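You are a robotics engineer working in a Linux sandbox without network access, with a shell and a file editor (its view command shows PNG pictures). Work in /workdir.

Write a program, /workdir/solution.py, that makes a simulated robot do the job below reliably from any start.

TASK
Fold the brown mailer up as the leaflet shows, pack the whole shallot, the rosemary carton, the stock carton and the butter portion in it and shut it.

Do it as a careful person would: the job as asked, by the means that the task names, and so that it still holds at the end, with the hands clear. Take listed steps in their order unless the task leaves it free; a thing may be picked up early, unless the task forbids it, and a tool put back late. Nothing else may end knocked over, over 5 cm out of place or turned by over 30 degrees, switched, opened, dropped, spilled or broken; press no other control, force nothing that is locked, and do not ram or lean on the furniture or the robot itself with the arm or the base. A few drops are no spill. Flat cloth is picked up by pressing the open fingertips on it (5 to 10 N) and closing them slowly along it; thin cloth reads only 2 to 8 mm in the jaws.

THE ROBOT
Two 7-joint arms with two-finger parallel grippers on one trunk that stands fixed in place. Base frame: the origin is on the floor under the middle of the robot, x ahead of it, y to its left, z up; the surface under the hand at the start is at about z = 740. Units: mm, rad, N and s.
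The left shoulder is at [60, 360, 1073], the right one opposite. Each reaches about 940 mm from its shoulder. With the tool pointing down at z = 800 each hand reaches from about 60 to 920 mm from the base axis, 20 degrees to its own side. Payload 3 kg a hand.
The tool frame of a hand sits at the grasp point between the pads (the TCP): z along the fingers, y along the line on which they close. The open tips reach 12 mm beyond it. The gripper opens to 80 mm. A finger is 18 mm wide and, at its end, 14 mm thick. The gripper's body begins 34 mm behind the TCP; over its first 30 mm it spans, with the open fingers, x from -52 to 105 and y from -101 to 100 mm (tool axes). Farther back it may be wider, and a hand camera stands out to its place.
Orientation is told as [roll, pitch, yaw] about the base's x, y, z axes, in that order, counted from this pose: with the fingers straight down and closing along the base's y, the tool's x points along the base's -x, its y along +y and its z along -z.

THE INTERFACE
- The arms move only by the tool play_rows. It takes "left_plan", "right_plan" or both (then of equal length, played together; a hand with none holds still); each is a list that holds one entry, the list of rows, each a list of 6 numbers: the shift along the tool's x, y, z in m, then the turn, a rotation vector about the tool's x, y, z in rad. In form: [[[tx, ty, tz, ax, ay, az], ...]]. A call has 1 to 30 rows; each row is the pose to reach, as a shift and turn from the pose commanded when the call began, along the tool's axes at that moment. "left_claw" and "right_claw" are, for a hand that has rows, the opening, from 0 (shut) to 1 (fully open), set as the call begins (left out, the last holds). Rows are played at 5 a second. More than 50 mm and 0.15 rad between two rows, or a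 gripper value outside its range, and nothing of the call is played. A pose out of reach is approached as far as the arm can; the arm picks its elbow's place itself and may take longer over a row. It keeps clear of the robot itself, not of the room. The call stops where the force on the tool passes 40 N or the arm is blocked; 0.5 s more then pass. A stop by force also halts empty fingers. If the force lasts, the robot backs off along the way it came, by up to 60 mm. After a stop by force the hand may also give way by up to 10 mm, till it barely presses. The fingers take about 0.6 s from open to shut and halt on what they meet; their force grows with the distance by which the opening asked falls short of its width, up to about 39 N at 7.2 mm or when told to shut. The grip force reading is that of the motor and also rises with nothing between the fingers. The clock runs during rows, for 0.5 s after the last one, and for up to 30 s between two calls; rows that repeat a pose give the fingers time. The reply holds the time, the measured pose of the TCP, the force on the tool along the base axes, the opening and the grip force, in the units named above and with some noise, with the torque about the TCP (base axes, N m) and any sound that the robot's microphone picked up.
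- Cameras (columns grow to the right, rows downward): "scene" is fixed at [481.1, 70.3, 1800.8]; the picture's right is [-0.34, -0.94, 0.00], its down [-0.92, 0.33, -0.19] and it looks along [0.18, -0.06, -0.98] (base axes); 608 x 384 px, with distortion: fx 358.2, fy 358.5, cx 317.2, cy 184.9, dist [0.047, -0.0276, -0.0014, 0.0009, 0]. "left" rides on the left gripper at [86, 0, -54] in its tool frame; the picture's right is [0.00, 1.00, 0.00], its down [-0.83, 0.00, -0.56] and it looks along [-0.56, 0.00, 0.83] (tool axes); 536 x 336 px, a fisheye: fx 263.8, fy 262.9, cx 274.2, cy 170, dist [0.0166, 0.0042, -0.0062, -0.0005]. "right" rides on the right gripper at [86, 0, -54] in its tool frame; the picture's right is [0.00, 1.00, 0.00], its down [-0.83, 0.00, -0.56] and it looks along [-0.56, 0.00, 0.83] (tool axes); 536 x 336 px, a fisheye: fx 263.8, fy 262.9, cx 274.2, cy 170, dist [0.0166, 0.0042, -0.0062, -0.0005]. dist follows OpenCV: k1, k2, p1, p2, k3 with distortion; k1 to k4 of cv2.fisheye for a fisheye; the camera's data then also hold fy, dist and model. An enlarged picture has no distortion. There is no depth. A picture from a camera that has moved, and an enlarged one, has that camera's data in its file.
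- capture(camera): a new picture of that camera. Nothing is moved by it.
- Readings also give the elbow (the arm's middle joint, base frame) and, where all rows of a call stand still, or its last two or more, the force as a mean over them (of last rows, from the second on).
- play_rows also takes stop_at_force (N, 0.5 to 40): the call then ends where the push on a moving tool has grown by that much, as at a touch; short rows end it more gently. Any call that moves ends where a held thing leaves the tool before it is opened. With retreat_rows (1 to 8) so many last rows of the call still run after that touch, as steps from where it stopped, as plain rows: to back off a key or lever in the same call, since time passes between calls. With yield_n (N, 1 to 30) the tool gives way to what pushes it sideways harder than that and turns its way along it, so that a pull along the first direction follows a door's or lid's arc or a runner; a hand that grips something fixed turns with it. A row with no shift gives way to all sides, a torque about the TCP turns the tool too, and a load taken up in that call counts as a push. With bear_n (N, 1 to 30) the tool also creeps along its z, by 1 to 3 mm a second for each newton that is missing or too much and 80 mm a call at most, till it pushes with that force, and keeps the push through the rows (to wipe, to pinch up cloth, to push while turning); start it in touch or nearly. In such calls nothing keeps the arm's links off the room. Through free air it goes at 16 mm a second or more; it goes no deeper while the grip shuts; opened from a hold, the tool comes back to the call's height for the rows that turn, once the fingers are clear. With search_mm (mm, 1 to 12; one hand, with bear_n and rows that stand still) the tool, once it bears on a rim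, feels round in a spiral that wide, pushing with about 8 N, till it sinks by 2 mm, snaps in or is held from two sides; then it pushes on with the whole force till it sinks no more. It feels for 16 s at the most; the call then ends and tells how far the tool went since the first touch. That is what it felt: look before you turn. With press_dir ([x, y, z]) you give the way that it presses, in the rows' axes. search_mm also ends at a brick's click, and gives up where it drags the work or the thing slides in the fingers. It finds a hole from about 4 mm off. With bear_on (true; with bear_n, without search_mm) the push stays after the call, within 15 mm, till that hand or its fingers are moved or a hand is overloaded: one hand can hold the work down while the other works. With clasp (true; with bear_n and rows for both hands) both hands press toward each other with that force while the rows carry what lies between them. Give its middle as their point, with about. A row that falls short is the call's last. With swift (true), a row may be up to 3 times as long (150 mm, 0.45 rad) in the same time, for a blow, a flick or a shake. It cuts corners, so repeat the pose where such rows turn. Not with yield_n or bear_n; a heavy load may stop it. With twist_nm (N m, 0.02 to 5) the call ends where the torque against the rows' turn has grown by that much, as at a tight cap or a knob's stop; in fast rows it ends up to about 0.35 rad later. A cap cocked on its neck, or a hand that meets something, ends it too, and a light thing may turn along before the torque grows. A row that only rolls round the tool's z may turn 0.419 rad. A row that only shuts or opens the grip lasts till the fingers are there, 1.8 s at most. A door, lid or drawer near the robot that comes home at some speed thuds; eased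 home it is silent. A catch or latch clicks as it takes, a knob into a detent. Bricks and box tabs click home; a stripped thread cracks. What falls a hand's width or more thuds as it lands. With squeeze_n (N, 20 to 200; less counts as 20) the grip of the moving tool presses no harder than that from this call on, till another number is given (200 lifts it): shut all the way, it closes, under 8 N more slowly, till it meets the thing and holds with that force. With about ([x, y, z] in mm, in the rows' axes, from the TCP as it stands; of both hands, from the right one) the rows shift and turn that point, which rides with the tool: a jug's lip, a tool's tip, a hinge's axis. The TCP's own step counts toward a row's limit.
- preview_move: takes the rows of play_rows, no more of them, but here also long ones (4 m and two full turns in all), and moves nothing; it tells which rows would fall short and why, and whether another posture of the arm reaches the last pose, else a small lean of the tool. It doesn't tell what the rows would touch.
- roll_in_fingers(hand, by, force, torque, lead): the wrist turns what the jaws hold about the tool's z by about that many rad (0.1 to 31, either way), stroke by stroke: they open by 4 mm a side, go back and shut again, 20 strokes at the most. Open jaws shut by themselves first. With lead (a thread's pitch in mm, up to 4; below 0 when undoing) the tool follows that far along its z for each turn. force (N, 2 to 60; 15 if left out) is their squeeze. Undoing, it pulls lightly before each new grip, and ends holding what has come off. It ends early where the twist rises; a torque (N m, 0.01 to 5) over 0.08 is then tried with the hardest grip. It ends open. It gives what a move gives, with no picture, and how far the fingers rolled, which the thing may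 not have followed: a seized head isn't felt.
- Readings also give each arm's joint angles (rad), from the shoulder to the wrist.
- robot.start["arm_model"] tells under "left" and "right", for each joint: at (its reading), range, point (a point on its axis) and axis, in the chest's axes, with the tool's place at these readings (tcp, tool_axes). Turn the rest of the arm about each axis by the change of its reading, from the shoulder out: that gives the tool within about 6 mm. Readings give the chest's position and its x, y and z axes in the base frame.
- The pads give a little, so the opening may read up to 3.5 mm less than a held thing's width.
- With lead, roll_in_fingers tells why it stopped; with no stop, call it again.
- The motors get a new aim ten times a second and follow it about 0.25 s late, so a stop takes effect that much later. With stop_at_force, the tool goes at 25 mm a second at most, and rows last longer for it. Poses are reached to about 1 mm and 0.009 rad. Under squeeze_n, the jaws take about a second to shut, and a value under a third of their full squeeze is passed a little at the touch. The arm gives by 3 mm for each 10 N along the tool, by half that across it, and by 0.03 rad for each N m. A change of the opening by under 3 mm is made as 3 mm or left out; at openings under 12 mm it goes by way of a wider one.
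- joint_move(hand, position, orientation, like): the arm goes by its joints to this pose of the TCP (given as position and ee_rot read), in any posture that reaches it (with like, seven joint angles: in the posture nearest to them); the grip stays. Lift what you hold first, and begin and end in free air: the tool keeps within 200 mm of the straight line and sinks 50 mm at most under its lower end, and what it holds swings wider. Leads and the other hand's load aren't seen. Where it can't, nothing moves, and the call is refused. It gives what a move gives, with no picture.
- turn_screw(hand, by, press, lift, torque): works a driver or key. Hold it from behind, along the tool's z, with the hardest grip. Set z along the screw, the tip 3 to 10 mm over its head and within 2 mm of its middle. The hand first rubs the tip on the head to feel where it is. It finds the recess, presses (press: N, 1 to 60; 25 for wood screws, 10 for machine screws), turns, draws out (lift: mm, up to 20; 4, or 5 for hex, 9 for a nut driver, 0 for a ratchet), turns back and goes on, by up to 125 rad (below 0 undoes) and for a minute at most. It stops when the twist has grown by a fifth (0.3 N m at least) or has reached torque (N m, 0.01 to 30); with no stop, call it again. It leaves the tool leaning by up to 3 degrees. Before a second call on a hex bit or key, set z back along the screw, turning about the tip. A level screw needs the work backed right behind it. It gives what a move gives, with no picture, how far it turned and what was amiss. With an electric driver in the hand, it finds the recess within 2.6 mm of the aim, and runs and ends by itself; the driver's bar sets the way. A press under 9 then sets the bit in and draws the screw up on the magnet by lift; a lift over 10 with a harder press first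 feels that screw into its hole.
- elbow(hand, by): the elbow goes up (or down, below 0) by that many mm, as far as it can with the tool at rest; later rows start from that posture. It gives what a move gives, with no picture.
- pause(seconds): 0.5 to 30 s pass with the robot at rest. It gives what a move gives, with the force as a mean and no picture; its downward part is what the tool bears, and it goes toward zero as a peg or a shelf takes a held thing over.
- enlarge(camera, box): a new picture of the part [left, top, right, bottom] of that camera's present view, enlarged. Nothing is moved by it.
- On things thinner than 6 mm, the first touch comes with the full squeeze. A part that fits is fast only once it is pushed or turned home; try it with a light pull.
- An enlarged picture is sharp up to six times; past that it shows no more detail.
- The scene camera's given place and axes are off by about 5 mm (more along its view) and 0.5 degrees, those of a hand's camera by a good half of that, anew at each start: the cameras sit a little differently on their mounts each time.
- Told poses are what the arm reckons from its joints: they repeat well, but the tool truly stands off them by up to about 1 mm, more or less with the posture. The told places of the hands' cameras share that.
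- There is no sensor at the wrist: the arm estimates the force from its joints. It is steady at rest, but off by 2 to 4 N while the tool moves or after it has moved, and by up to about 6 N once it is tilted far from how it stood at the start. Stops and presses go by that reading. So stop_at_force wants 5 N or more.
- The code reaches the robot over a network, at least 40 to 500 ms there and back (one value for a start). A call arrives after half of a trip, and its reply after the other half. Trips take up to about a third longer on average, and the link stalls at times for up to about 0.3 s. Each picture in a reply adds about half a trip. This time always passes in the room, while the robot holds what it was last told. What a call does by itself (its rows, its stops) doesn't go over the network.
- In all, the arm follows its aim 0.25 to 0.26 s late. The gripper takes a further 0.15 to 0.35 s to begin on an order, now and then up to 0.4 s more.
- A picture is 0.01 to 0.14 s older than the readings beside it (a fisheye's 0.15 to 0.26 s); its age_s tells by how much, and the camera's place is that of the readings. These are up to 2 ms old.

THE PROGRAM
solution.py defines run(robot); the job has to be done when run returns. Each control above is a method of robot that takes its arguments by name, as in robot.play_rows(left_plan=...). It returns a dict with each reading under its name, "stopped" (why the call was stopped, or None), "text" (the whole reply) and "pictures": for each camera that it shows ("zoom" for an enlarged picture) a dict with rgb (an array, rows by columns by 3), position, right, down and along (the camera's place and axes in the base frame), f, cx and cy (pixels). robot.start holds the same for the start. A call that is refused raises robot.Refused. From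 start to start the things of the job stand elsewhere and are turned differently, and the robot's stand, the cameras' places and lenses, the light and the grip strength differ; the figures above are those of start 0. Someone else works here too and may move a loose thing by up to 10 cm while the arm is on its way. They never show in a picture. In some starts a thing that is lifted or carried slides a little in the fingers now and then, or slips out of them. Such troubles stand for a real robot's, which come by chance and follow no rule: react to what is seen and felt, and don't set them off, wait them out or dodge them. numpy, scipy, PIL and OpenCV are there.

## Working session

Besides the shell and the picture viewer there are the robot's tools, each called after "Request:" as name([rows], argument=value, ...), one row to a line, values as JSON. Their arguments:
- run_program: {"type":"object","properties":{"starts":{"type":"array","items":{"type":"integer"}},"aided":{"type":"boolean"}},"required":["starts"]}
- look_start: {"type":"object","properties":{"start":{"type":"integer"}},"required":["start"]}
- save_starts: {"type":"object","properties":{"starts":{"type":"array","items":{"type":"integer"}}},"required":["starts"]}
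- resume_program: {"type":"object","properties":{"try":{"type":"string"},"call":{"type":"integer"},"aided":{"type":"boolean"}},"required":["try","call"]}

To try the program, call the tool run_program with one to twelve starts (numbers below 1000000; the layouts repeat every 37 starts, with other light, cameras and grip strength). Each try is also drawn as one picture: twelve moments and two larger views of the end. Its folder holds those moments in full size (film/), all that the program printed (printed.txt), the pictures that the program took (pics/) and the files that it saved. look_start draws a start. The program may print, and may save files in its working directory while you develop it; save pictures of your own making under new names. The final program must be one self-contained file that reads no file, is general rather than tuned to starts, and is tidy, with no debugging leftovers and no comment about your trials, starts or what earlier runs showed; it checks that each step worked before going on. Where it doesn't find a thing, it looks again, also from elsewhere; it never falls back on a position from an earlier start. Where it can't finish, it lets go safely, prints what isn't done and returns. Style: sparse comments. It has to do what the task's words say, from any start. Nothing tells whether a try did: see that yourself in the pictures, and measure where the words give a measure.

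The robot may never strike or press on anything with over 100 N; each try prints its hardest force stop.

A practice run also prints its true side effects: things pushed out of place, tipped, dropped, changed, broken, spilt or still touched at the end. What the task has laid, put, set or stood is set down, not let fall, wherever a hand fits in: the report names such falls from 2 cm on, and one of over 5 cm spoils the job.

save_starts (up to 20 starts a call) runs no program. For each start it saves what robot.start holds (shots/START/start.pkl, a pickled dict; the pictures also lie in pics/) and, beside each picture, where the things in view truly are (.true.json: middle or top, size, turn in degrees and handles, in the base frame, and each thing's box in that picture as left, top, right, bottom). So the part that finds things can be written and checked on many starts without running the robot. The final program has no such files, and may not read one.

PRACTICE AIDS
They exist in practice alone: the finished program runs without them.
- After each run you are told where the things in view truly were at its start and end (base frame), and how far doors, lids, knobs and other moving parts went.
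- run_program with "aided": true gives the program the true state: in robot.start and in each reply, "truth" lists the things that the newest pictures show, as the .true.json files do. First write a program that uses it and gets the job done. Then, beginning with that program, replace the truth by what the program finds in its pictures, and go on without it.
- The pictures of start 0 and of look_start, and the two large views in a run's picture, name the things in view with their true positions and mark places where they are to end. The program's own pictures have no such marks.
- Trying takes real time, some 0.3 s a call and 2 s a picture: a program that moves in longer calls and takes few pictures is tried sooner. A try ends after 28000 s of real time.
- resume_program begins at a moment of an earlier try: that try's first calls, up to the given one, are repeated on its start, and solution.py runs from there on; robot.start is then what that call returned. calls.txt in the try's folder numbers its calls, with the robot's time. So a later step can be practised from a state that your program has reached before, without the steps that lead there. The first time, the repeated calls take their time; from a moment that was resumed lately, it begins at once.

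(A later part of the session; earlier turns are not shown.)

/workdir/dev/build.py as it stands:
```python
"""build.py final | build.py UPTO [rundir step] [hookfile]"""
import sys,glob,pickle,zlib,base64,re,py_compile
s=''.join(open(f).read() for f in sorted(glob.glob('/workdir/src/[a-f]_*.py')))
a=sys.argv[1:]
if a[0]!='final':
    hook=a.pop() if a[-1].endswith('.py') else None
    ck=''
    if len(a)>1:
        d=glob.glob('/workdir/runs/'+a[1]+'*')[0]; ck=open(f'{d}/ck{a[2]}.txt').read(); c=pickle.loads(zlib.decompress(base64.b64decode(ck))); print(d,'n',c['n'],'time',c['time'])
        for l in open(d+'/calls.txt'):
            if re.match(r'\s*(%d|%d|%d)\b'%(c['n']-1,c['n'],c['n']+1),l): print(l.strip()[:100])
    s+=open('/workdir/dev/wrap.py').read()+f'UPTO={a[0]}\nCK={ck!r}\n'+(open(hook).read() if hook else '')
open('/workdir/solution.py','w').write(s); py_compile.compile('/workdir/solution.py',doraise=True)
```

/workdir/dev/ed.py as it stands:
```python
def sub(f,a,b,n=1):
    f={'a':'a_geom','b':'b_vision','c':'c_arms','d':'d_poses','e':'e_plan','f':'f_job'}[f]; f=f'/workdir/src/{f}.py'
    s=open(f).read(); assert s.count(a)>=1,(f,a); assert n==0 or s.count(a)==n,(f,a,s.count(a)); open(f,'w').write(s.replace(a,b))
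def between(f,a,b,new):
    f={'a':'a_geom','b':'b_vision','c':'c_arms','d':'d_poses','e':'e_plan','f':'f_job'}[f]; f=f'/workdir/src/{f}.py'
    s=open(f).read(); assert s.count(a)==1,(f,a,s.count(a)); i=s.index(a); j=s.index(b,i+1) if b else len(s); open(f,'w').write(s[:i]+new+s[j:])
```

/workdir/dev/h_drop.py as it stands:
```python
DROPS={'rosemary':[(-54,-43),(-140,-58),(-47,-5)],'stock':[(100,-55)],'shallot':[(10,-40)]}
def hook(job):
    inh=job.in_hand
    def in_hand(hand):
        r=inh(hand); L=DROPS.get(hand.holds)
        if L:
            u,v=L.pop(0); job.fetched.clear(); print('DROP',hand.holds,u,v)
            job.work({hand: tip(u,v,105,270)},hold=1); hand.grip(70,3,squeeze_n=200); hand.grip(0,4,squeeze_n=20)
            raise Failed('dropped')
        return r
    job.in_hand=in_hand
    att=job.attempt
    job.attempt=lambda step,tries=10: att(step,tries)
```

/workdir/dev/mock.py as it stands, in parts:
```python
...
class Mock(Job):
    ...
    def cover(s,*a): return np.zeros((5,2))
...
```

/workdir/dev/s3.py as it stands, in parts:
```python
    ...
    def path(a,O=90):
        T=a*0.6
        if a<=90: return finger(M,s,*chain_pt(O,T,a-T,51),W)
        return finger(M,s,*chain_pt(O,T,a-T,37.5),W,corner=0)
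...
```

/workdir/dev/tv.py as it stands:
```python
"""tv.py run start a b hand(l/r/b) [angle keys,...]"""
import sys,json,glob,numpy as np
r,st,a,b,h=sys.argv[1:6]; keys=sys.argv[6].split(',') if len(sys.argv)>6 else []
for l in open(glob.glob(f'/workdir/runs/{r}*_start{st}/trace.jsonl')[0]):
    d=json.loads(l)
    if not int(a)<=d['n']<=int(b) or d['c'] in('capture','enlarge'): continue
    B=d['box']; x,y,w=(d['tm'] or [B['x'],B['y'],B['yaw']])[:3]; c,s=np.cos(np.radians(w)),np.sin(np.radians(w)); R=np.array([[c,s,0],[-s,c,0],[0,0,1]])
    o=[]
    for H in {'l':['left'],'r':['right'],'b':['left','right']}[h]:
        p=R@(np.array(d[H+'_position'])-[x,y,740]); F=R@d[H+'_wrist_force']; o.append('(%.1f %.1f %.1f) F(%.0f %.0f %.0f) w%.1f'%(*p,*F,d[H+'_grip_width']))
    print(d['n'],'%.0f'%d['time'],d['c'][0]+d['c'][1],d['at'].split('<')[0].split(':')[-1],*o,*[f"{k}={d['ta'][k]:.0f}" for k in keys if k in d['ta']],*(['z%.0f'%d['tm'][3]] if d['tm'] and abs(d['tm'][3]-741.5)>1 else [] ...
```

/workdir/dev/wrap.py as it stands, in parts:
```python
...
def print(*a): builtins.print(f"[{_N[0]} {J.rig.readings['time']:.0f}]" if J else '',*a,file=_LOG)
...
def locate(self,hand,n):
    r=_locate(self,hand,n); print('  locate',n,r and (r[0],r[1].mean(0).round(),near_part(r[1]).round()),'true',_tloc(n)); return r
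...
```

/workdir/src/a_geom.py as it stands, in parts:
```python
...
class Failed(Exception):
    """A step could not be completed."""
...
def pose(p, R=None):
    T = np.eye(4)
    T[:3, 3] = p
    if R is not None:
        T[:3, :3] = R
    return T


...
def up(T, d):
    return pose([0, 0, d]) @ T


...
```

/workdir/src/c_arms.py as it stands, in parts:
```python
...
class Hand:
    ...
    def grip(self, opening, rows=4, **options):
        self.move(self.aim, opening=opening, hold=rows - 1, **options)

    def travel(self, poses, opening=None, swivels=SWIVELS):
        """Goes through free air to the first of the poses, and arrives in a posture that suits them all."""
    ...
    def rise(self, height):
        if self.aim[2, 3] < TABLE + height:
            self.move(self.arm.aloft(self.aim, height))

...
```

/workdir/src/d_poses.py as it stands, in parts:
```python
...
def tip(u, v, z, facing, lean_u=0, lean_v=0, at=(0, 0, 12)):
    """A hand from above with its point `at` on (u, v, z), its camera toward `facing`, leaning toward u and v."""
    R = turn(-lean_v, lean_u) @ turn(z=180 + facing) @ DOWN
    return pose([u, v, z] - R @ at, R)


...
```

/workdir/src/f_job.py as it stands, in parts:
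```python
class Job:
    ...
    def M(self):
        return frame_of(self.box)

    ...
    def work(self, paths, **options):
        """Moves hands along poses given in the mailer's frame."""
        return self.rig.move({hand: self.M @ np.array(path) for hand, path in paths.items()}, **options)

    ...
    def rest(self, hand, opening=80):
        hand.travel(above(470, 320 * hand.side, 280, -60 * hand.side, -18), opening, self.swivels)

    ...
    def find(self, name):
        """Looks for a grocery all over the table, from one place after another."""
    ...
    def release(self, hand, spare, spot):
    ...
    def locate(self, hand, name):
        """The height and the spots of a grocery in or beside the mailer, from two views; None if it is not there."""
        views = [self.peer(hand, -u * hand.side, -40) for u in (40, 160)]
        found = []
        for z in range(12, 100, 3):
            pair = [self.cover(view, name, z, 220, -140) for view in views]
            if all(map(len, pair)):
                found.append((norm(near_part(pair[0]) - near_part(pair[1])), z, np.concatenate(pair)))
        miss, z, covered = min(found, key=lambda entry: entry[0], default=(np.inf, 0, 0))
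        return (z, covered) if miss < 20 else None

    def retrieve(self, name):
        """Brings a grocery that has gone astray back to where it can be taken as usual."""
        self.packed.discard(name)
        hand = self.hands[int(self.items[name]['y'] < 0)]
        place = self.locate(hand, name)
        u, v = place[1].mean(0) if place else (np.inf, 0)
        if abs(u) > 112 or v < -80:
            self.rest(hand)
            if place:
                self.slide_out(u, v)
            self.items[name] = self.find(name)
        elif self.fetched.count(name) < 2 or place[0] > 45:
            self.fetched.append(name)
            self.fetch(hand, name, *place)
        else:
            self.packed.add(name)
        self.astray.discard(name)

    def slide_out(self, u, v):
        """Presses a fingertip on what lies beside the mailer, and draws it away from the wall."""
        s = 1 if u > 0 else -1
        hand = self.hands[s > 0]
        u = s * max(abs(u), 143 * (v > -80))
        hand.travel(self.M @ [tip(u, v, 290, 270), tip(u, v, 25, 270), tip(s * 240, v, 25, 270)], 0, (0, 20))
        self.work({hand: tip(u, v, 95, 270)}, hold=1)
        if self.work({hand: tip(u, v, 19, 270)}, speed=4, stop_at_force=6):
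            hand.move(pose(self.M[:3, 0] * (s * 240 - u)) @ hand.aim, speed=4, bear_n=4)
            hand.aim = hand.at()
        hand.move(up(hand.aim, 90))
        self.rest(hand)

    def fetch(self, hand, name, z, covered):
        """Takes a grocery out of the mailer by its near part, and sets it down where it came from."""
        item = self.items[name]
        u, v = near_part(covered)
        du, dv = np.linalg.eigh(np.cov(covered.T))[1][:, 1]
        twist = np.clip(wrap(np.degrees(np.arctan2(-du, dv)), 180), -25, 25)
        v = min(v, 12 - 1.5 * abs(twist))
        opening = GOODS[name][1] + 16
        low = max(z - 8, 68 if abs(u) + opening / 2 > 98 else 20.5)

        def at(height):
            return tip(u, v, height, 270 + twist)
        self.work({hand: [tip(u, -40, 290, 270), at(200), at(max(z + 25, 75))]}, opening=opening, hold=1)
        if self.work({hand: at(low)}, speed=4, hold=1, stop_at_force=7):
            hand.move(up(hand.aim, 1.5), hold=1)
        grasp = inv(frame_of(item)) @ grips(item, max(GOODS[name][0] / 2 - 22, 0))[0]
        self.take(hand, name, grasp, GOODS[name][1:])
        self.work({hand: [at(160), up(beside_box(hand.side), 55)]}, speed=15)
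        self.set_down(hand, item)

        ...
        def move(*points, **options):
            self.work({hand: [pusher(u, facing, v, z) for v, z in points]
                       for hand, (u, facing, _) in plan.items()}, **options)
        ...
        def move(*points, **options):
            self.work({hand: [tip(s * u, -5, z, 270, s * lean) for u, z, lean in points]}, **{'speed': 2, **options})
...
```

```bash
cd /workdir; cat > /tmp/e2.py <<'E'
import sys; sys.path.insert(0,'/workdir/dev')
from ed import *
between('f',"    def retrieve(self, name):","    def fetch(",'''    def retrieve(self, name):
        """Brings a grocery that has gone astray back to where it can be taken as usual."""
        self.packed.discard(name)
        hand = self.hands[int(self.items[name]['y'] < 0)]
        for _ in range(4):
            place = self.locate(hand, name)
            u, v = place[1].mean(0) if place else (np.inf, 0)
            if abs(u) > 222:
                self.rest(hand)
                self.items[name] = self.find(name)
            elif abs(u) > 112 or v < -80:
                if u * hand.side > 0:
                    self.rest(hand)
                    hand = hand.other
                self.slide_out(hand, u, v)
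                continue
            elif self.fetched.count(name) < 2 or place[0] > 45:
                self.fetched.append(name)
                self.fetch(hand, name, *place)
            else:
                self.packed.add(name)
            return self.astray.discard(name)
        raise Failed(f'the {name} lies too close to the mailer')

    def slide_out(self, hand, u, v):
        """Presses the fingertips on what lies beside the mailer, and draws it away from the wall."""
        s = -hand.side
        u = s * max(abs(u), 143 if v > -80 else 0)
        hand.travel(self.M @ [tip(u, v, 290, 270), tip(u, v, 25, 270), tip(s * 255, v, 25, 270)], 0, (0, 20))
        self.work({hand: tip(u, v, 95, 270)}, hold=1)
        if self.work({hand: tip(u, v, 19, 270)}, speed=4, stop_at_force=6):
            hand.move(pose(self.M[:3, 0] * (s * 255 - u)) @ hand.aim, speed=3, bear_n=7)
            hand.aim = hand.at()
        hand.move(up(hand.aim, 90))
        hand.rise(300)

''')
sub('f','self.cover(view, name, z, 220, -140)','self.cover(view, name, z, 260, -140)')
E
python3 /tmp/e2.py; sed -i "s/^DROPS=.*/DROPS={'rosemary':[(-140,-58),(-47,-5)],'stock':[(100,-55)],'shallot':[(10,-40)]}/; s/tries=10/tries=7/" dev/h_drop.py; python3 dev/build.py 12 091_start60 10 dev/h_drop.py; python3 dev/tv.py 094 60 447 456 l | cut -c1-200
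```

```text
/workdir/runs/091_start60 n 386 time 789.0
385 786.1 s capture
386 789.0 s play_rows
387 791.4 s joint_move
448 882 pl 1235 (-318.1 18.6 279.7) F(2 -0 -1) w80.0  
449 884 pl 1531 (-142.9 -60.7 302.2) F(-0 -1 -2) w0.0  
450 886 pl 1532 (-142.4 -61.2 107.2) F(-0 -1 -1) w0.0  
451 891 pl 1533 (-142.1 -60.5 34.0) F(0 -1 0) w0.0  STOP
452 896 pl 1534 (-239.8 -60.4 32.6) F(0 -2 -1) w0.0  
453 898 pl 1536 (-239.4 -61.2 122.8) F(0 -1 -2) w0.0  
454 901 jo 1235 (-318.0 19.0 279.6) F(2 1 -1) w0.0  
455 902 pl 1235 (-317.9 18.9 279.5) F(2 1 -1) w80.0  
456 906 pl 1272 (-359.5 -16.9 320.0) F(0 -1 -1) w80.0  
```

Request:
resume_program(try="091_start60", call=386, aided=true)

```text
start 60: the program ran to its end; ended at 946 s after 103 calls; force stops 0; side effects: kit rosemary was dropped, not set down; rosemary carton was let fall 6 cm into its place; picture: runs/095_start60/film.png
truly, at the start (base frame, mm): brown mailer middle [419.0, -19.0, 742.0], turned -134.0 degrees; whole shallot middle [255.0, 222.0, 755.0], turned -165.0 degrees; brown mailer inside top [422.0, -21.0, 743.0], turned -134.0 degrees; rosemary carton middle [521.0, 341.0, 751.0], turned -73.0 degrees; stock carton middle [448.0, -366.0, 751.0], turned 109.0 degrees; butter portion middle [338.0, -264.0, 751.0], turned -122.0 degrees; leaflet middle [823.0, 68.0, 873.0], turned -87.0 degrees; brown mailer left inner wall middle [564.0, 133.0, 742.0], turned to -0.0 degrees (shut 90.0, open 0.0); brown mailer left wall top middle [540.0, 108.0, 742.0], turned to -0.0 degrees (shut 90.0, open 0.0); brown mailer tuck flap middle [633.0, -222.0, 742.0], turned to 0.0 degrees (shut 90.0, open 0.0); brown mailer left outer wall middle [516.0, 83.0, 742.0], turned to 0.0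 degrees (shut 90.0, open 0.0); brown mailer right lid wing middle [482.0, -245.0, 742.0], turned to 0.0 degrees (shut 90.0, open 0.0); brown mailer lid middle [564.0, -156.0, 742.0], turned to -0.0 degrees (shut 90.0, open 0.0); brown mailer left back ear middle [585.0, 12.0, 742.0], turned to -0.0 degrees (shut 90.0, open 0.0); brown mailer left front ear middle [441.0, 148.0, 742.0], turned to -0.0 degrees (shut 90.0, open 0.0); brown mailer back wall middle [492.0, -88.0, 742.0], turned to 0.0 degrees (shut 90.0, open 0.0)
truly, at the end (base frame, mm): brown mailer middle [460.0, 3.0, 741.0], turned -89.0 degrees; whole shallot middle [397.0, 359.0, 755.0], turned 178.0 degrees; brown mailer inside top [464.0, 3.0, 743.0], turned -89.0 degrees; rosemary carton middle [467.0, 50.0, 754.0], turned 1.0 degrees; stock carton middle [452.0, -364.0, 751.0], turned 180.0 degrees; butter portion middle [490.0, -10.0, 754.0], turned -179.0 degrees; brown mailer left lid wing middle [529.0, 125.0, 874.0], turned to -0.4 degrees (shut 90.0, open 0.0); brown mailer right lid wing middle [533.0, -117.0, 874.0], turned to 0.1 degrees (shut 90.0, open 0.0); brown mailer left wall top middle [458.0, 108.0, 805.0], turned to 81.2 degrees (shut 90.0, open 0.0); brown mailer right wall top middle [462.0, -102.0, 805.0], turned to 80.6 degrees (shut 90.0, open 0.0); brown mailer left outer wall middle [458.0, 111.0, 773.0], turned to 89.6 degrees (shut 90.0, open 0.0); brown mailer tuck flap middle [533.0, 4.0, 967.0], turned to -0.0 degrees (shut 90.0, open 0.0); brown mailer right outer wall middle [462.0, -106.0, 773.0], turned to 89.6 degrees (shut 90.0, open 0.0); brown mailer left inner wall middle [458.0, 104.0, 774.0], turned to 98.1 degrees (shut 90.0, open 0.0); brown mailer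 right inner wall middle [462.0, -99.0, 775.0], turned to 98.7 degrees (shut 90.0, open 0.0); brown mailer left front ear middle [420.0, 107.0, 772.0], turned to 89.6 degrees (shut 90.0, open 0.0)
truly, parts that move: brown mailer left inner wall turns from 90 (shut) to 0 (open) degrees: -0 at the start, -0 to 98.1 on the way, 98.1 at the end; brown mailer left wall top turns from 90 (shut) to 0 (open) degrees: -0 at the start, -0 to 81.2 on the way, 81.2 at the end; brown mailer tuck flap turns from 90 (shut) to 0 (open) degrees: 0 at the start, 0 to 0 on the way, -0 at the end; brown mailer left outer wall turns from 90 (shut) to 0 (open) degrees: 0 at the start, 0 to 89.6 on the way, 89.6 at the end; brown mailer right lid wing turns from 90 (shut) to 0 (open) degrees: 0 at the start, 0 to 0.1 on the way, 0.1 at the end; brown mailer lid turns from 90 (shut) to 0 (open) degrees: -0 at the start, -0.4 to -0 on the way, -0.4 at the end; brown mailer left back ear turns from 90 (shut) to 0 (open) degrees: -0 at the start, -0 to -0 on the way, -0 at the end; brown mailer left front ear turns from 90 (shut) to 0 (open) degrees: -0 at the start, -0 to 89.6 on the way, 89.6 at the end
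```

```bash
cd /workdir; sed -E 's/ front=.*//' runs/095_start60/log.txt | cut -c1-200
```

```text
[387 789] == 10 pack the rosemary
[391 794]   item rosemary (498 376 0) w45 sc1.35 err(-2.8 0.0 0)
[397 804]   inhand rosemary 1.0 1.8
[397 804] DROP rosemary -140 -58
[399 807]   ! put_in:1462<pack:1446 heard: thud / stops so far: 2, the hardest at 40 N
[400 809] Trouble: dropped
[410 821]   obs 2073 sh1.00 n372 sp0.4 (458 1 -88) err(0.6 -1.7 -0.0)
[414 826]   locate rosemary (12, array([-140.,  -59.]), array([-139.,  -98.])) true ([-139, -57, 11], 0, 0)
[426 850]   locate rosemary (12, array([-242.,  -58.]), array([-242.,  -98.])) true ([-250, -57, 11], 0, 0)
[435 860]   item rosemary (394 249 2) w45 sc2.69 err(-1.3 -0.5 0)
[438 865]   item rosemary (393 251 2) w45 sc1.35 err(-2.4 0.5 0)
[444 874]   inhand rosemary -1.0 2.9
[444 874] DROP rosemary -47 -5
[447 880] Trouble: dropped
[455 890]   obs 2073 sh1.00 n428 sp0.4 (458 1 -88) err(1.0 -1.9 0.0)
[459 895]   locate rosemary (21, array([-46.,  -1.]), array([-46., -36.])) true ([-47, -3, 14], 0, 0)
[470 919]   item rosemary (387 250 2) w45 sc1.35 err(-2.4 0.4 0)
[476 928]   inhand rosemary 1.0 2.4
[479 930]   obs confirm:1329<put_in:1469 sh1.00 n300 sp0.3 (458 3 -89) err(-0.4 -2.0 -0.1)
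[488 943]   inside rosemary 1.04 [[-70, -22], [-52, 66]] ([-47, 10, 14], 0, 0)
[489 946] Traceback (most recent call last):
  File "solution.py", line 2123, in run
    _save(k+1); print(f'   ok cpu{_time.process_time()-t:.0f} real{_time.time()-_T0:.0f}',_state())
    ~~~~~^^^^^
  File "solution.py", line 2103, in _save
    open(f'ck{k}.txt','w').write(base64.b64encode(zlib.compress(pickle.dumps(d))).decode())
                                                                ~~~~~~~~~~~~^^^
AttributeError: Can't get local object 'hook.<locals>.in_hand'
```

```bash
cd /workdir; cat > dev/h_drop.py <<'E'
DROPS={'rosemary':[(-85,-52)],'stock':[(112,-55),(70,-35)],'shallot':[(10,-50),(-50,-45)]}
def hook(job):
    inh=Job.in_hand
    def in_hand(self,hand):
        r=inh(self,hand); L=DROPS.get(hand.holds)
        if L:
            u,v=L.pop(0); job.fetched.clear(); print('DROP',hand.holds,u,v)
            job.work({hand: tip(u,v,105,270)},hold=1); hand.grip(70,3,squeeze_n=200); hand.grip(0,4,squeeze_n=20)
            raise Failed('dropped')
        return r
    Job.in_hand=in_hand
E
python3 dev/build.py 12 091_start60 10 dev/h_drop.py
```

```text
/workdir/runs/091_start60 n 386 time 789.0
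385 786.1 s capture
386 789.0 s play_rows
387 791.4 s joint_move
```

Request:
resume_program(try="091_start60", call=386, aided=true)

```text
start 60: the program ran to its end; ended at 1190 s after 266 calls; force stops 1, the hardest at 40 N; side effects: kit shallot was dropped, not set down; kit stock was dropped, not set down; whole shallot was let fall 7 cm into its place; stock carton was let fall 9 cm into its place; picture: runs/096_start60/film.png
truly, at the start (base frame, mm): brown mailer middle [419.0, -19.0, 742.0], turned -134.0 degrees; whole shallot middle [255.0, 222.0, 755.0], turned -165.0 degrees; brown mailer inside top [422.0, -21.0, 743.0], turned -134.0 degrees; rosemary carton middle [521.0, 341.0, 751.0], turned -73.0 degrees; stock carton middle [448.0, -366.0, 751.0], turned 109.0 degrees; butter portion middle [338.0, -264.0, 751.0], turned -122.0 degrees; leaflet middle [823.0, 68.0, 873.0], turned -87.0 degrees; brown mailer left inner wall middle [564.0, 133.0, 742.0], turned to -0.0 degrees (shut 90.0, open 0.0); brown mailer left wall top middle [540.0, 108.0, 742.0], turned to -0.0 degrees (shut 90.0, open 0.0); brown mailer tuck flap middle [633.0, -222.0, 742.0], turned to 0.0 degrees (shut 90.0, open 0.0); brown mailer left outer wall middle [516.0, 83.0, 742.0], turned to 0.0 degrees (shut 90.0, open 0.0); brown mailer right lid wing middle [482.0, -245.0, 742.0], turned to 0.0 degrees (shut 90.0, open 0.0); brown mailer lid middle [564.0, -156.0, 742.0], turned to -0.0 degrees (shut 90.0, open 0.0); brown mailer left back ear middle [585.0, 12.0, 742.0], turned to -0.0 degrees (shut 90.0, open 0.0); brown mailer left front ear middle [441.0, 148.0, 742.0], turned to -0.0 degrees (shut 90.0, open 0.0); brown mailer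 back wall middle [492.0, -88.0, 742.0], turned to 0.0 degrees (shut 90.0, open 0.0)
truly, at the end (base frame, mm): brown mailer middle [456.0, 3.0, 741.0], turned -88.0 degrees; whole shallot middle [430.0, 1.0, 755.0], turned 44.0 degrees; brown mailer inside top [460.0, 4.0, 743.0], turned -88.0 degrees; rosemary carton middle [461.0, 55.0, 754.0], turned 0.0 degrees; stock carton middle [437.0, -68.0, 754.0], turned -178.0 degrees; butter portion middle [487.0, -8.0, 754.0], turned -178.0 degrees; brown mailer left lid wing middle [523.0, 127.0, 874.0], turned to -0.4 degrees (shut 90.0, open 0.0); brown mailer right lid wing middle [532.0, -114.0, 874.0], turned to 0.1 degrees (shut 90.0, open 0.0); brown mailer left wall top middle [452.0, 109.0, 805.0], turned to 81.3 degrees (shut 90.0, open 0.0); brown mailer right wall top middle [460.0, -102.0, 805.0], turned to 82.6 degrees (shut 90.0, open 0.0); brown mailer left outer wall middle [452.0, 112.0, 773.0], turned to 89.6 degrees (shut 90.0, open 0.0); brown mailer tuck flap middle [529.0, 6.0, 967.0], turned to -0.0 degrees (shut 90.0, open 0.0); brown mailer right outer wall middle [461.0, -105.0, 773.0], turned to 89.6 degrees (shut 90.0, open 0.0); brown mailer left inner wall middle [453.0, 105.0, 774.0], turned to 98.0 degrees (shut 90.0, open 0.0); brown mailer right inner wall middle [460.0, -98.0, 774.0], turned to 96.7 degrees (shut 90.0, open 0.0); brown mailer left front ear middle [414.0, 107.0, 772.0], turned to 89.6 degrees (shut 90.0, open 0.0)
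truly, parts that move: brown mailer left inner wall turns from 90 (shut) to 0 (open) degrees: -0 at the start, -0 to 98.1 on the way, 98 at the end; brown mailer left wall top turns from 90 (shut) to 0 (open) degrees: -0 at the start, -0 to 81.3 on the way, 81.3 at the end; brown mailer tuck flap turns from 90 (shut) to 0 (open) degrees: 0 at the start, 0 to 0 on the way, -0 at the end; brown mailer left outer wall turns from 90 (shut) to 0 (open) degrees: 0 at the start, 0 to 89.6 on the way, 89.6 at the end; brown mailer right lid wing turns from 90 (shut) to 0 (open) degrees: 0 at the start, 0 to 0.1 on the way, 0.1 at the end; brown mailer lid turns from 90 (shut) to 0 (open) degrees: -0 at the start, -0.5 to -0 on the way, -0.4 at the end; brown mailer left back ear turns from 90 (shut) to 0 (open) degrees: -0 at the start, -0 to 89.6 on the way, 89.6 at the end; brown mailer left front ear turns from 90 (shut) to 0 (open) degrees: -0 at the start, -0 to 89.6 on the way, 89.6 at the end
```

```bash
cd /workdir; sed -E 's/ front=.*//' runs/096_start60/log.txt | cut -c1-200
```

```text
[387 789] == 10 pack the rosemary
[391 794]   item rosemary (498 376 0) w45 sc1.35 err(-2.7 0.0 0)
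[397 803]   inhand rosemary 1.0 1.7
[397 803] DROP rosemary -85 -52
[400 809] Trouble: dropped
[410 821]   obs 2073 sh1.00 n363 sp0.4 (458 0 -88) err(1.5 -2.0 0.2)
[414 826]   locate rosemary (81, array([-84., -50.]), array([-85., -90.])) true ([-84, -49, 77], -1, 4)
[425 849]   item rosemary (499 377 0) w45 sc1.35 err(-1.8 -0.3 0)
[431 858]   inhand rosemary 1.0 1.2
[434 861]   obs confirm:1329<put_in:1469 sh1.00 n310 sp0.3 (458 2 -88) err(-0.2 -1.7 0.1)
[443 874]   inside rosemary 1.05 [[-70, -22], [-52, 66]] ([-48, 10, 14], 0, 0)
[444 877]    ok cpu3 real119 (458 2 -88) err(-0.2 -2.7 0.1)
[444 877] == 11 pack the stock
[446 880]   item stock (452 -364 -0) w34 sc1.24 err(-0.3 0.0 -0)
[452 890]   inhand stock 14.0 13.1
[452 890] DROP stock 112 -55
[455 896] Trouble: dropped
[464 905]   obs 2073 sh1.00 n397 sp0.4 (459 0 -88) err(1.6 -2.4 0.0)
[468 910]   locate stock (15, array([137., -42.]), array([134., -65.])) true ([137, -41, 11], -8, 180)
[480 935]   locate stock (12, array([244., -44.]), array([243., -66.])) true None
[489 944]   item stock (423 -249 174) w34 sc3.01 
[491 948]   item stock (423 -248 174) w34 sc1.27 
[497 957]   inhand stock 14.0 13.0
[497 957] DROP stock 70 -35
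[500 963] Trouble: dropped
[508 973]   obs 2073 sh1.00 n400 sp0.4 (459 1 -89) err(0.9 -1.7 0.2)
[512 978]   locate stock (21, array([ 71., -16.]), array([ 71., -36.])) true ([71, -20, 14], 0, 180)
[516 986] Trouble: missed the stock
[526 997]   obs 2073 sh1.00 n395 sp0.4 (459 1 -89) err(1.1 -1.8 0.2)
[530 1002]   locate stock (24, array([ 71., -17.]), array([ 71., -36.])) true ([70, -20, 14], 0, 180)
[534 1010] Trouble: missed the stock
[544 1022]   obs 2073 sh1.00 n402 sp0.4 (459 1 -89) err(1.0 -1.8 0.1)
[548 1027]   locate stock (21, array([ 70., -16.]), array([ 70., -36.])) true ([70, -20, 14], 0, 180)
[553 1034]   inside stock 1.10 [[50, 90], [-66, 24]] ([70, -20, 14], 0, 180)
[555 1039]    ok cpu6 real312 (459 1 -89) err(1.1 -1.4 -0.2)
[555 1039] == 12 pack the shallot
[558 1043]   item shallot (396 358 -2) w34 sc1.35 err(-0.6 -0.7 0)
[564 1053]   inhand shallot -0.1 0.3
[564 1053] DROP shallot 10 -50
[567 1060] Trouble: dropped
[571 1065]   ! back_off:1257<withdraw:1244 left hand out of reach, approached as far as the arm can: row 1 (row 1: the arm would meet the other arm; short by 10.0 mm and 0.0 rad) / stops so far
[571 1065] Trouble: a pose is out of reach
[572 1065] Trouble: joint_move was refused: it found no way there; nothing moved
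[573 1067]   ! rest:1235<withdraw:1246 stops so far: 3, the hardest at 40 N / stopped in row 3 (left hand): the force on the tool passed its limit at 40 N (the readings are from after the s
[573 1067] Trouble: stopped in row 3 (left hand): the force on the tool passed its limit at 40 N (the readings are from after the stop); the commanded pose is now the measured one
[577 1070]   obs 2073 sh1.00 n442 sp0.3 (458 2 -88) err(-0.1 -2.2 0.1)
[582 1076]   locate shallot (27, array([ -7., -21.]), array([ -7., -21.])) true ([-9, -18, 25], 60, 85)
[594 1102]   item shallot (420 351 42) w34 sc1.25 err(-4.1 -1.1 -1)
[596 1105]   item shallot (418 349 40) w34 sc1.32 err(-6.2 -3.0 -3)
[602 1114]   inhand shallot 5.9 7.4
[602 1114] DROP shallot -50 -45
[605 1120] Trouble: dropped
[614 1130]   obs 2073 sh1.00 n397 sp0.4 (459 1 -89) err(0.9 -1.8 0.1)
[619 1136]   locate shallot (42, array([-50., -43.]), array([-50., -43.])) true ([-51, -38, 37], 4, 149)
[630 1160]   item shallot (409 343 23) w34 sc1.08 err(-8.1 -2.2 -1)
[632 1162]   item shallot (408 343 24) w34 sc1.08 err(-8.5 -2.0 0)
[638 1171]   inhand shallot 6.9 8.5
[641 1173]   obs confirm:1329<put_in:1469 sh1.00 n300 sp0.4 (457 3 -88) err(-0.5 -2.0 0.1)
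[650 1187]   inside shallot 0.52 [[-14, 22], [-50, -14]] ([1, -27, 15], 42, 149)
[651 1190]    ok cpu4 real501 (457 3 -88) err(0.7 0.7 -0.2)
```

```bash
cd /workdir; cat > /tmp/e3.py <<'E'
import sys; sys.path.insert(0,'/workdir/dev')
from ed import *
sub('f',"            elif self.fetched.count(name) < 2 or place[0] > 45:","            elif place[0] > 45 or abs(u) < 60 and self.fetched.count(name) < 2:")
sub('f',"""            else:
                self.packed.add(name)
""","""            else:
                self.rest(hand)
                self.packed.add(name)
                self.fetched.append(name)
""")
E
python3 /tmp/e3.py; sed -n '/    def pack(self/,/    def in_hand/p' src/f_job.py; python3 dev/build.py 15
```

```text
    def pack(self, name):
        self.let_go()
        self.swivels = 0, 20
        self.centre()
        if name in self.astray:
            self.retrieve(name)
        hand = self.lead if name in self.packed else self.put_in(name)
        covered = self.cover(self.peer(hand, 0, 10), name, 24, 98, -66)
        if not len(covered) or name not in self.fetched and (np.abs(covered[:, 0]).max() > 92
                                                              or covered[:, 1].min() < -63):
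            self.astray.add(name)
            raise Failed(f'the {name} is not in its place')
        self.rest(hand)
        del self.items[name]

    def put_in(self, name):
        u, v, _, offset, slide = PACKING[name]
        if self.grasp(name, *self.aims(name))[0] > self.grasp(name)[0] + 1:
            self.park(name, self.needed([self.M]))
        hand = self.pick(name, *self.aims(name))
        self.carry(hand, self.M @ beside_box(hand.side))
        self.work({hand: beside_box(hand.side)}, hold=1)
        seen = self.in_hand(hand)
        if abs(seen - offset) > 9:
            raise Failed(f'the {name} has slid in the fingers')

        def over(z, slid=False):
            return over_place(name, z, max(seen, v - 13), slid)
        self.work({hand: [pose([0, -50 - v + slide, 0]) @ over(105), over(105)]}, hold=1)
        self.confirm()
        if self.work({hand: [over(92), over(72)]}, speed=5, stop_at_force=7):
            raise Failed(f'the {name} met a wall')
        self.work({hand: over(45)}, speed=15)
        low = 27 if name == 'shallot' else 21
        if self.work({hand: over(low)}, speed=4, stop_at_force=7):
            low = max(low, hand.aim[2, 3] - TABLE - 12)
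        if slide:
            self.work({hand: over(low, True)}, speed=4, hold=1)
        self.release(hand, 7, self.items[name])
        self.packed.add(name)
        self.work({hand: [tip(u, -65, 115, 270), tip(u, -65, 290, 270)]})
        return hand

    def peer(self, hand, u, v):
        """A view down into the mailer."""
        hand.travel(self.M @ [tip(u, v, 290, 270), tip(u, -20, 25, 270)], 80, (0, 20))
        return self.view(hand.name)

    def cover(self, view, name, z, half_width, front):
        """The spots (u, v) at the height z that a grocery covers in this view."""
        us, vs = range(-half_width, half_width + 1, 2), range(front, 67, 2)
        cells = grid(us, vs, [z])
        shown = view.read(view.solid(name), moved(self.M, cells)).reshape(len(us), len(vs)) > 0.5
        blobs = cv2.connectedComponents(shown.astype(np.uint8))[1].ravel()
        largest = blobs == 1 + np.bincount(blobs, minlength=2)[1:].argmax()
        return cells[largest & (4 * largest.sum() > 0.2 * np.prod(GOODS[name][:2])), :2]

    def locate(self, hand, name):
        """The height and the spots of a grocery in or beside the mailer, from two views; None if it is not there."""
        views = [self.peer(hand, -u * hand.side, -40) for u in (40, 160)]
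        found = []
        for z in range(12, 100, 3):
            pair = [self.cover(view, name, z, 260, -140) for view in views]
            if all(map(len, pair)):
                found.append((norm(near_part(pair[0]) - near_part(pair[1])), z, np.concatenate(pair)))
        miss, z, covered = min(found, key=lambda entry: entry[0], default=(np.inf, 0, 0))
        return (z, covered) if miss < 20 else None

    def retrieve(self, name):
        """Brings a grocery that has gone astray back to where it can be taken as usual."""
        self.packed.discard(name)
        hand = self.hands[int(self.items[name]['y'] < 0)]
        for _ in range(4):
            place = self.locate(hand, name)
            u, v = place[1].mean(0) if place else (np.inf, 0)
            if abs(u) > 222:
                self.rest(hand)
                self.items[name] = self.find(name)
            elif abs(u) > 112 or v < -80:
                if u * hand.side > 0:
                    self.rest(hand)
                    hand = hand.other
                self.slide_out(hand, u, v)
                continue
            elif place[0] > 45 or abs(u) < 60 and self.fetched.count(name) < 2:
                self.fetched.append(name)
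                self.fetch(hand, name, *place)
            else:
                self.rest(hand)
                self.packed.add(name)
                self.fetched.append(name)
            return self.astray.discard(name)
        raise Failed(f'the {name} lies too close to the mailer')

    def slide_out(self, hand, u, v):
        """Presses the fingertips on what lies beside the mailer, and draws it away from the wall."""
        s = -hand.side
        u = s * max(abs(u), 143 if v > -80 else 0)
        hand.travel(self.M @ [tip(u, v, 290, 270), tip(u, v, 25, 270), tip(s * 255, v, 25, 270)], 0, (0, 20))
        self.work({hand: tip(u, v, 95, 270)}, hold=1)
        if self.work({hand: tip(u, v, 19, 270)}, speed=4, stop_at_force=6):
            hand.move(pose(self.M[:3, 0] * (s * 255 - u)) @ hand.aim, speed=3, bear_n=7)
            hand.aim = hand.at()
        hand.move(up(hand.aim, 90))
        hand.rise(300)

    def fetch(self, hand, name, z, covered):
        """Takes a grocery out of the mailer by its near part, and sets it down where it came from."""
        item = self.items[name]
        u, v = near_part(covered)
        du, dv = np.linalg.eigh(np.cov(covered.T))[1][:, 1]
        twist = np.clip(wrap(np.degrees(np.arctan2(-du, dv)), 180), -25, 25)
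        v = min(v, 12 - 1.5 * abs(twist))
        opening = GOODS[name][1] + 16
        low = max(z - 8, 68 if abs(u) + opening / 2 > 98 else 20.5)

        def at(height):
            return tip(u, v, height, 270 + twist)
        self.work({hand: [tip(u, -40, 290, 270), at(200), at(max(z + 25, 75))]}, opening=opening, hold=1)
        if self.work({hand: at(low)}, speed=4, hold=1, stop_at_force=7):
            hand.move(up(hand.aim, 1.5), hold=1)
        grasp = inv(frame_of(item)) @ grips(item, max(GOODS[name][0] / 2 - 22, 0))[0]
        self.take(hand, name, grasp, GOODS[name][1:])
        self.work({hand: [at(160), up(beside_box(hand.side), 55)]}, speed=15)
        self.set_down(hand, item)

    def in_hand(self, hand):
```

```bash
cd /workdir; cat > /tmp/e4.py <<'E'
import sys; sys.path.insert(0,'/workdir/dev')
from ed import *
sub('f',"""        self.release(hand, 7, self.items[name])
        self.packed.add(name)
""","""        self.packed.add(name)
        self.release(hand, 7, self.items[name])
""")
sub('f',"""        if not len(covered) or name not in self.fetched and (np.abs(covered[:, 0]).max() > 92
                                                              or covered[:, 1].min() < -63):
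""","""        blocks_lid = (np.abs(covered[:, 0]) > 92).any() or (covered[:, 1] < -63).any()
        if not len(covered) or blocks_lid and name not in self.fetched:
""")
E
python3 /tmp/e4.py; python3 dev/build.py 15
```

```text
(no output)
```

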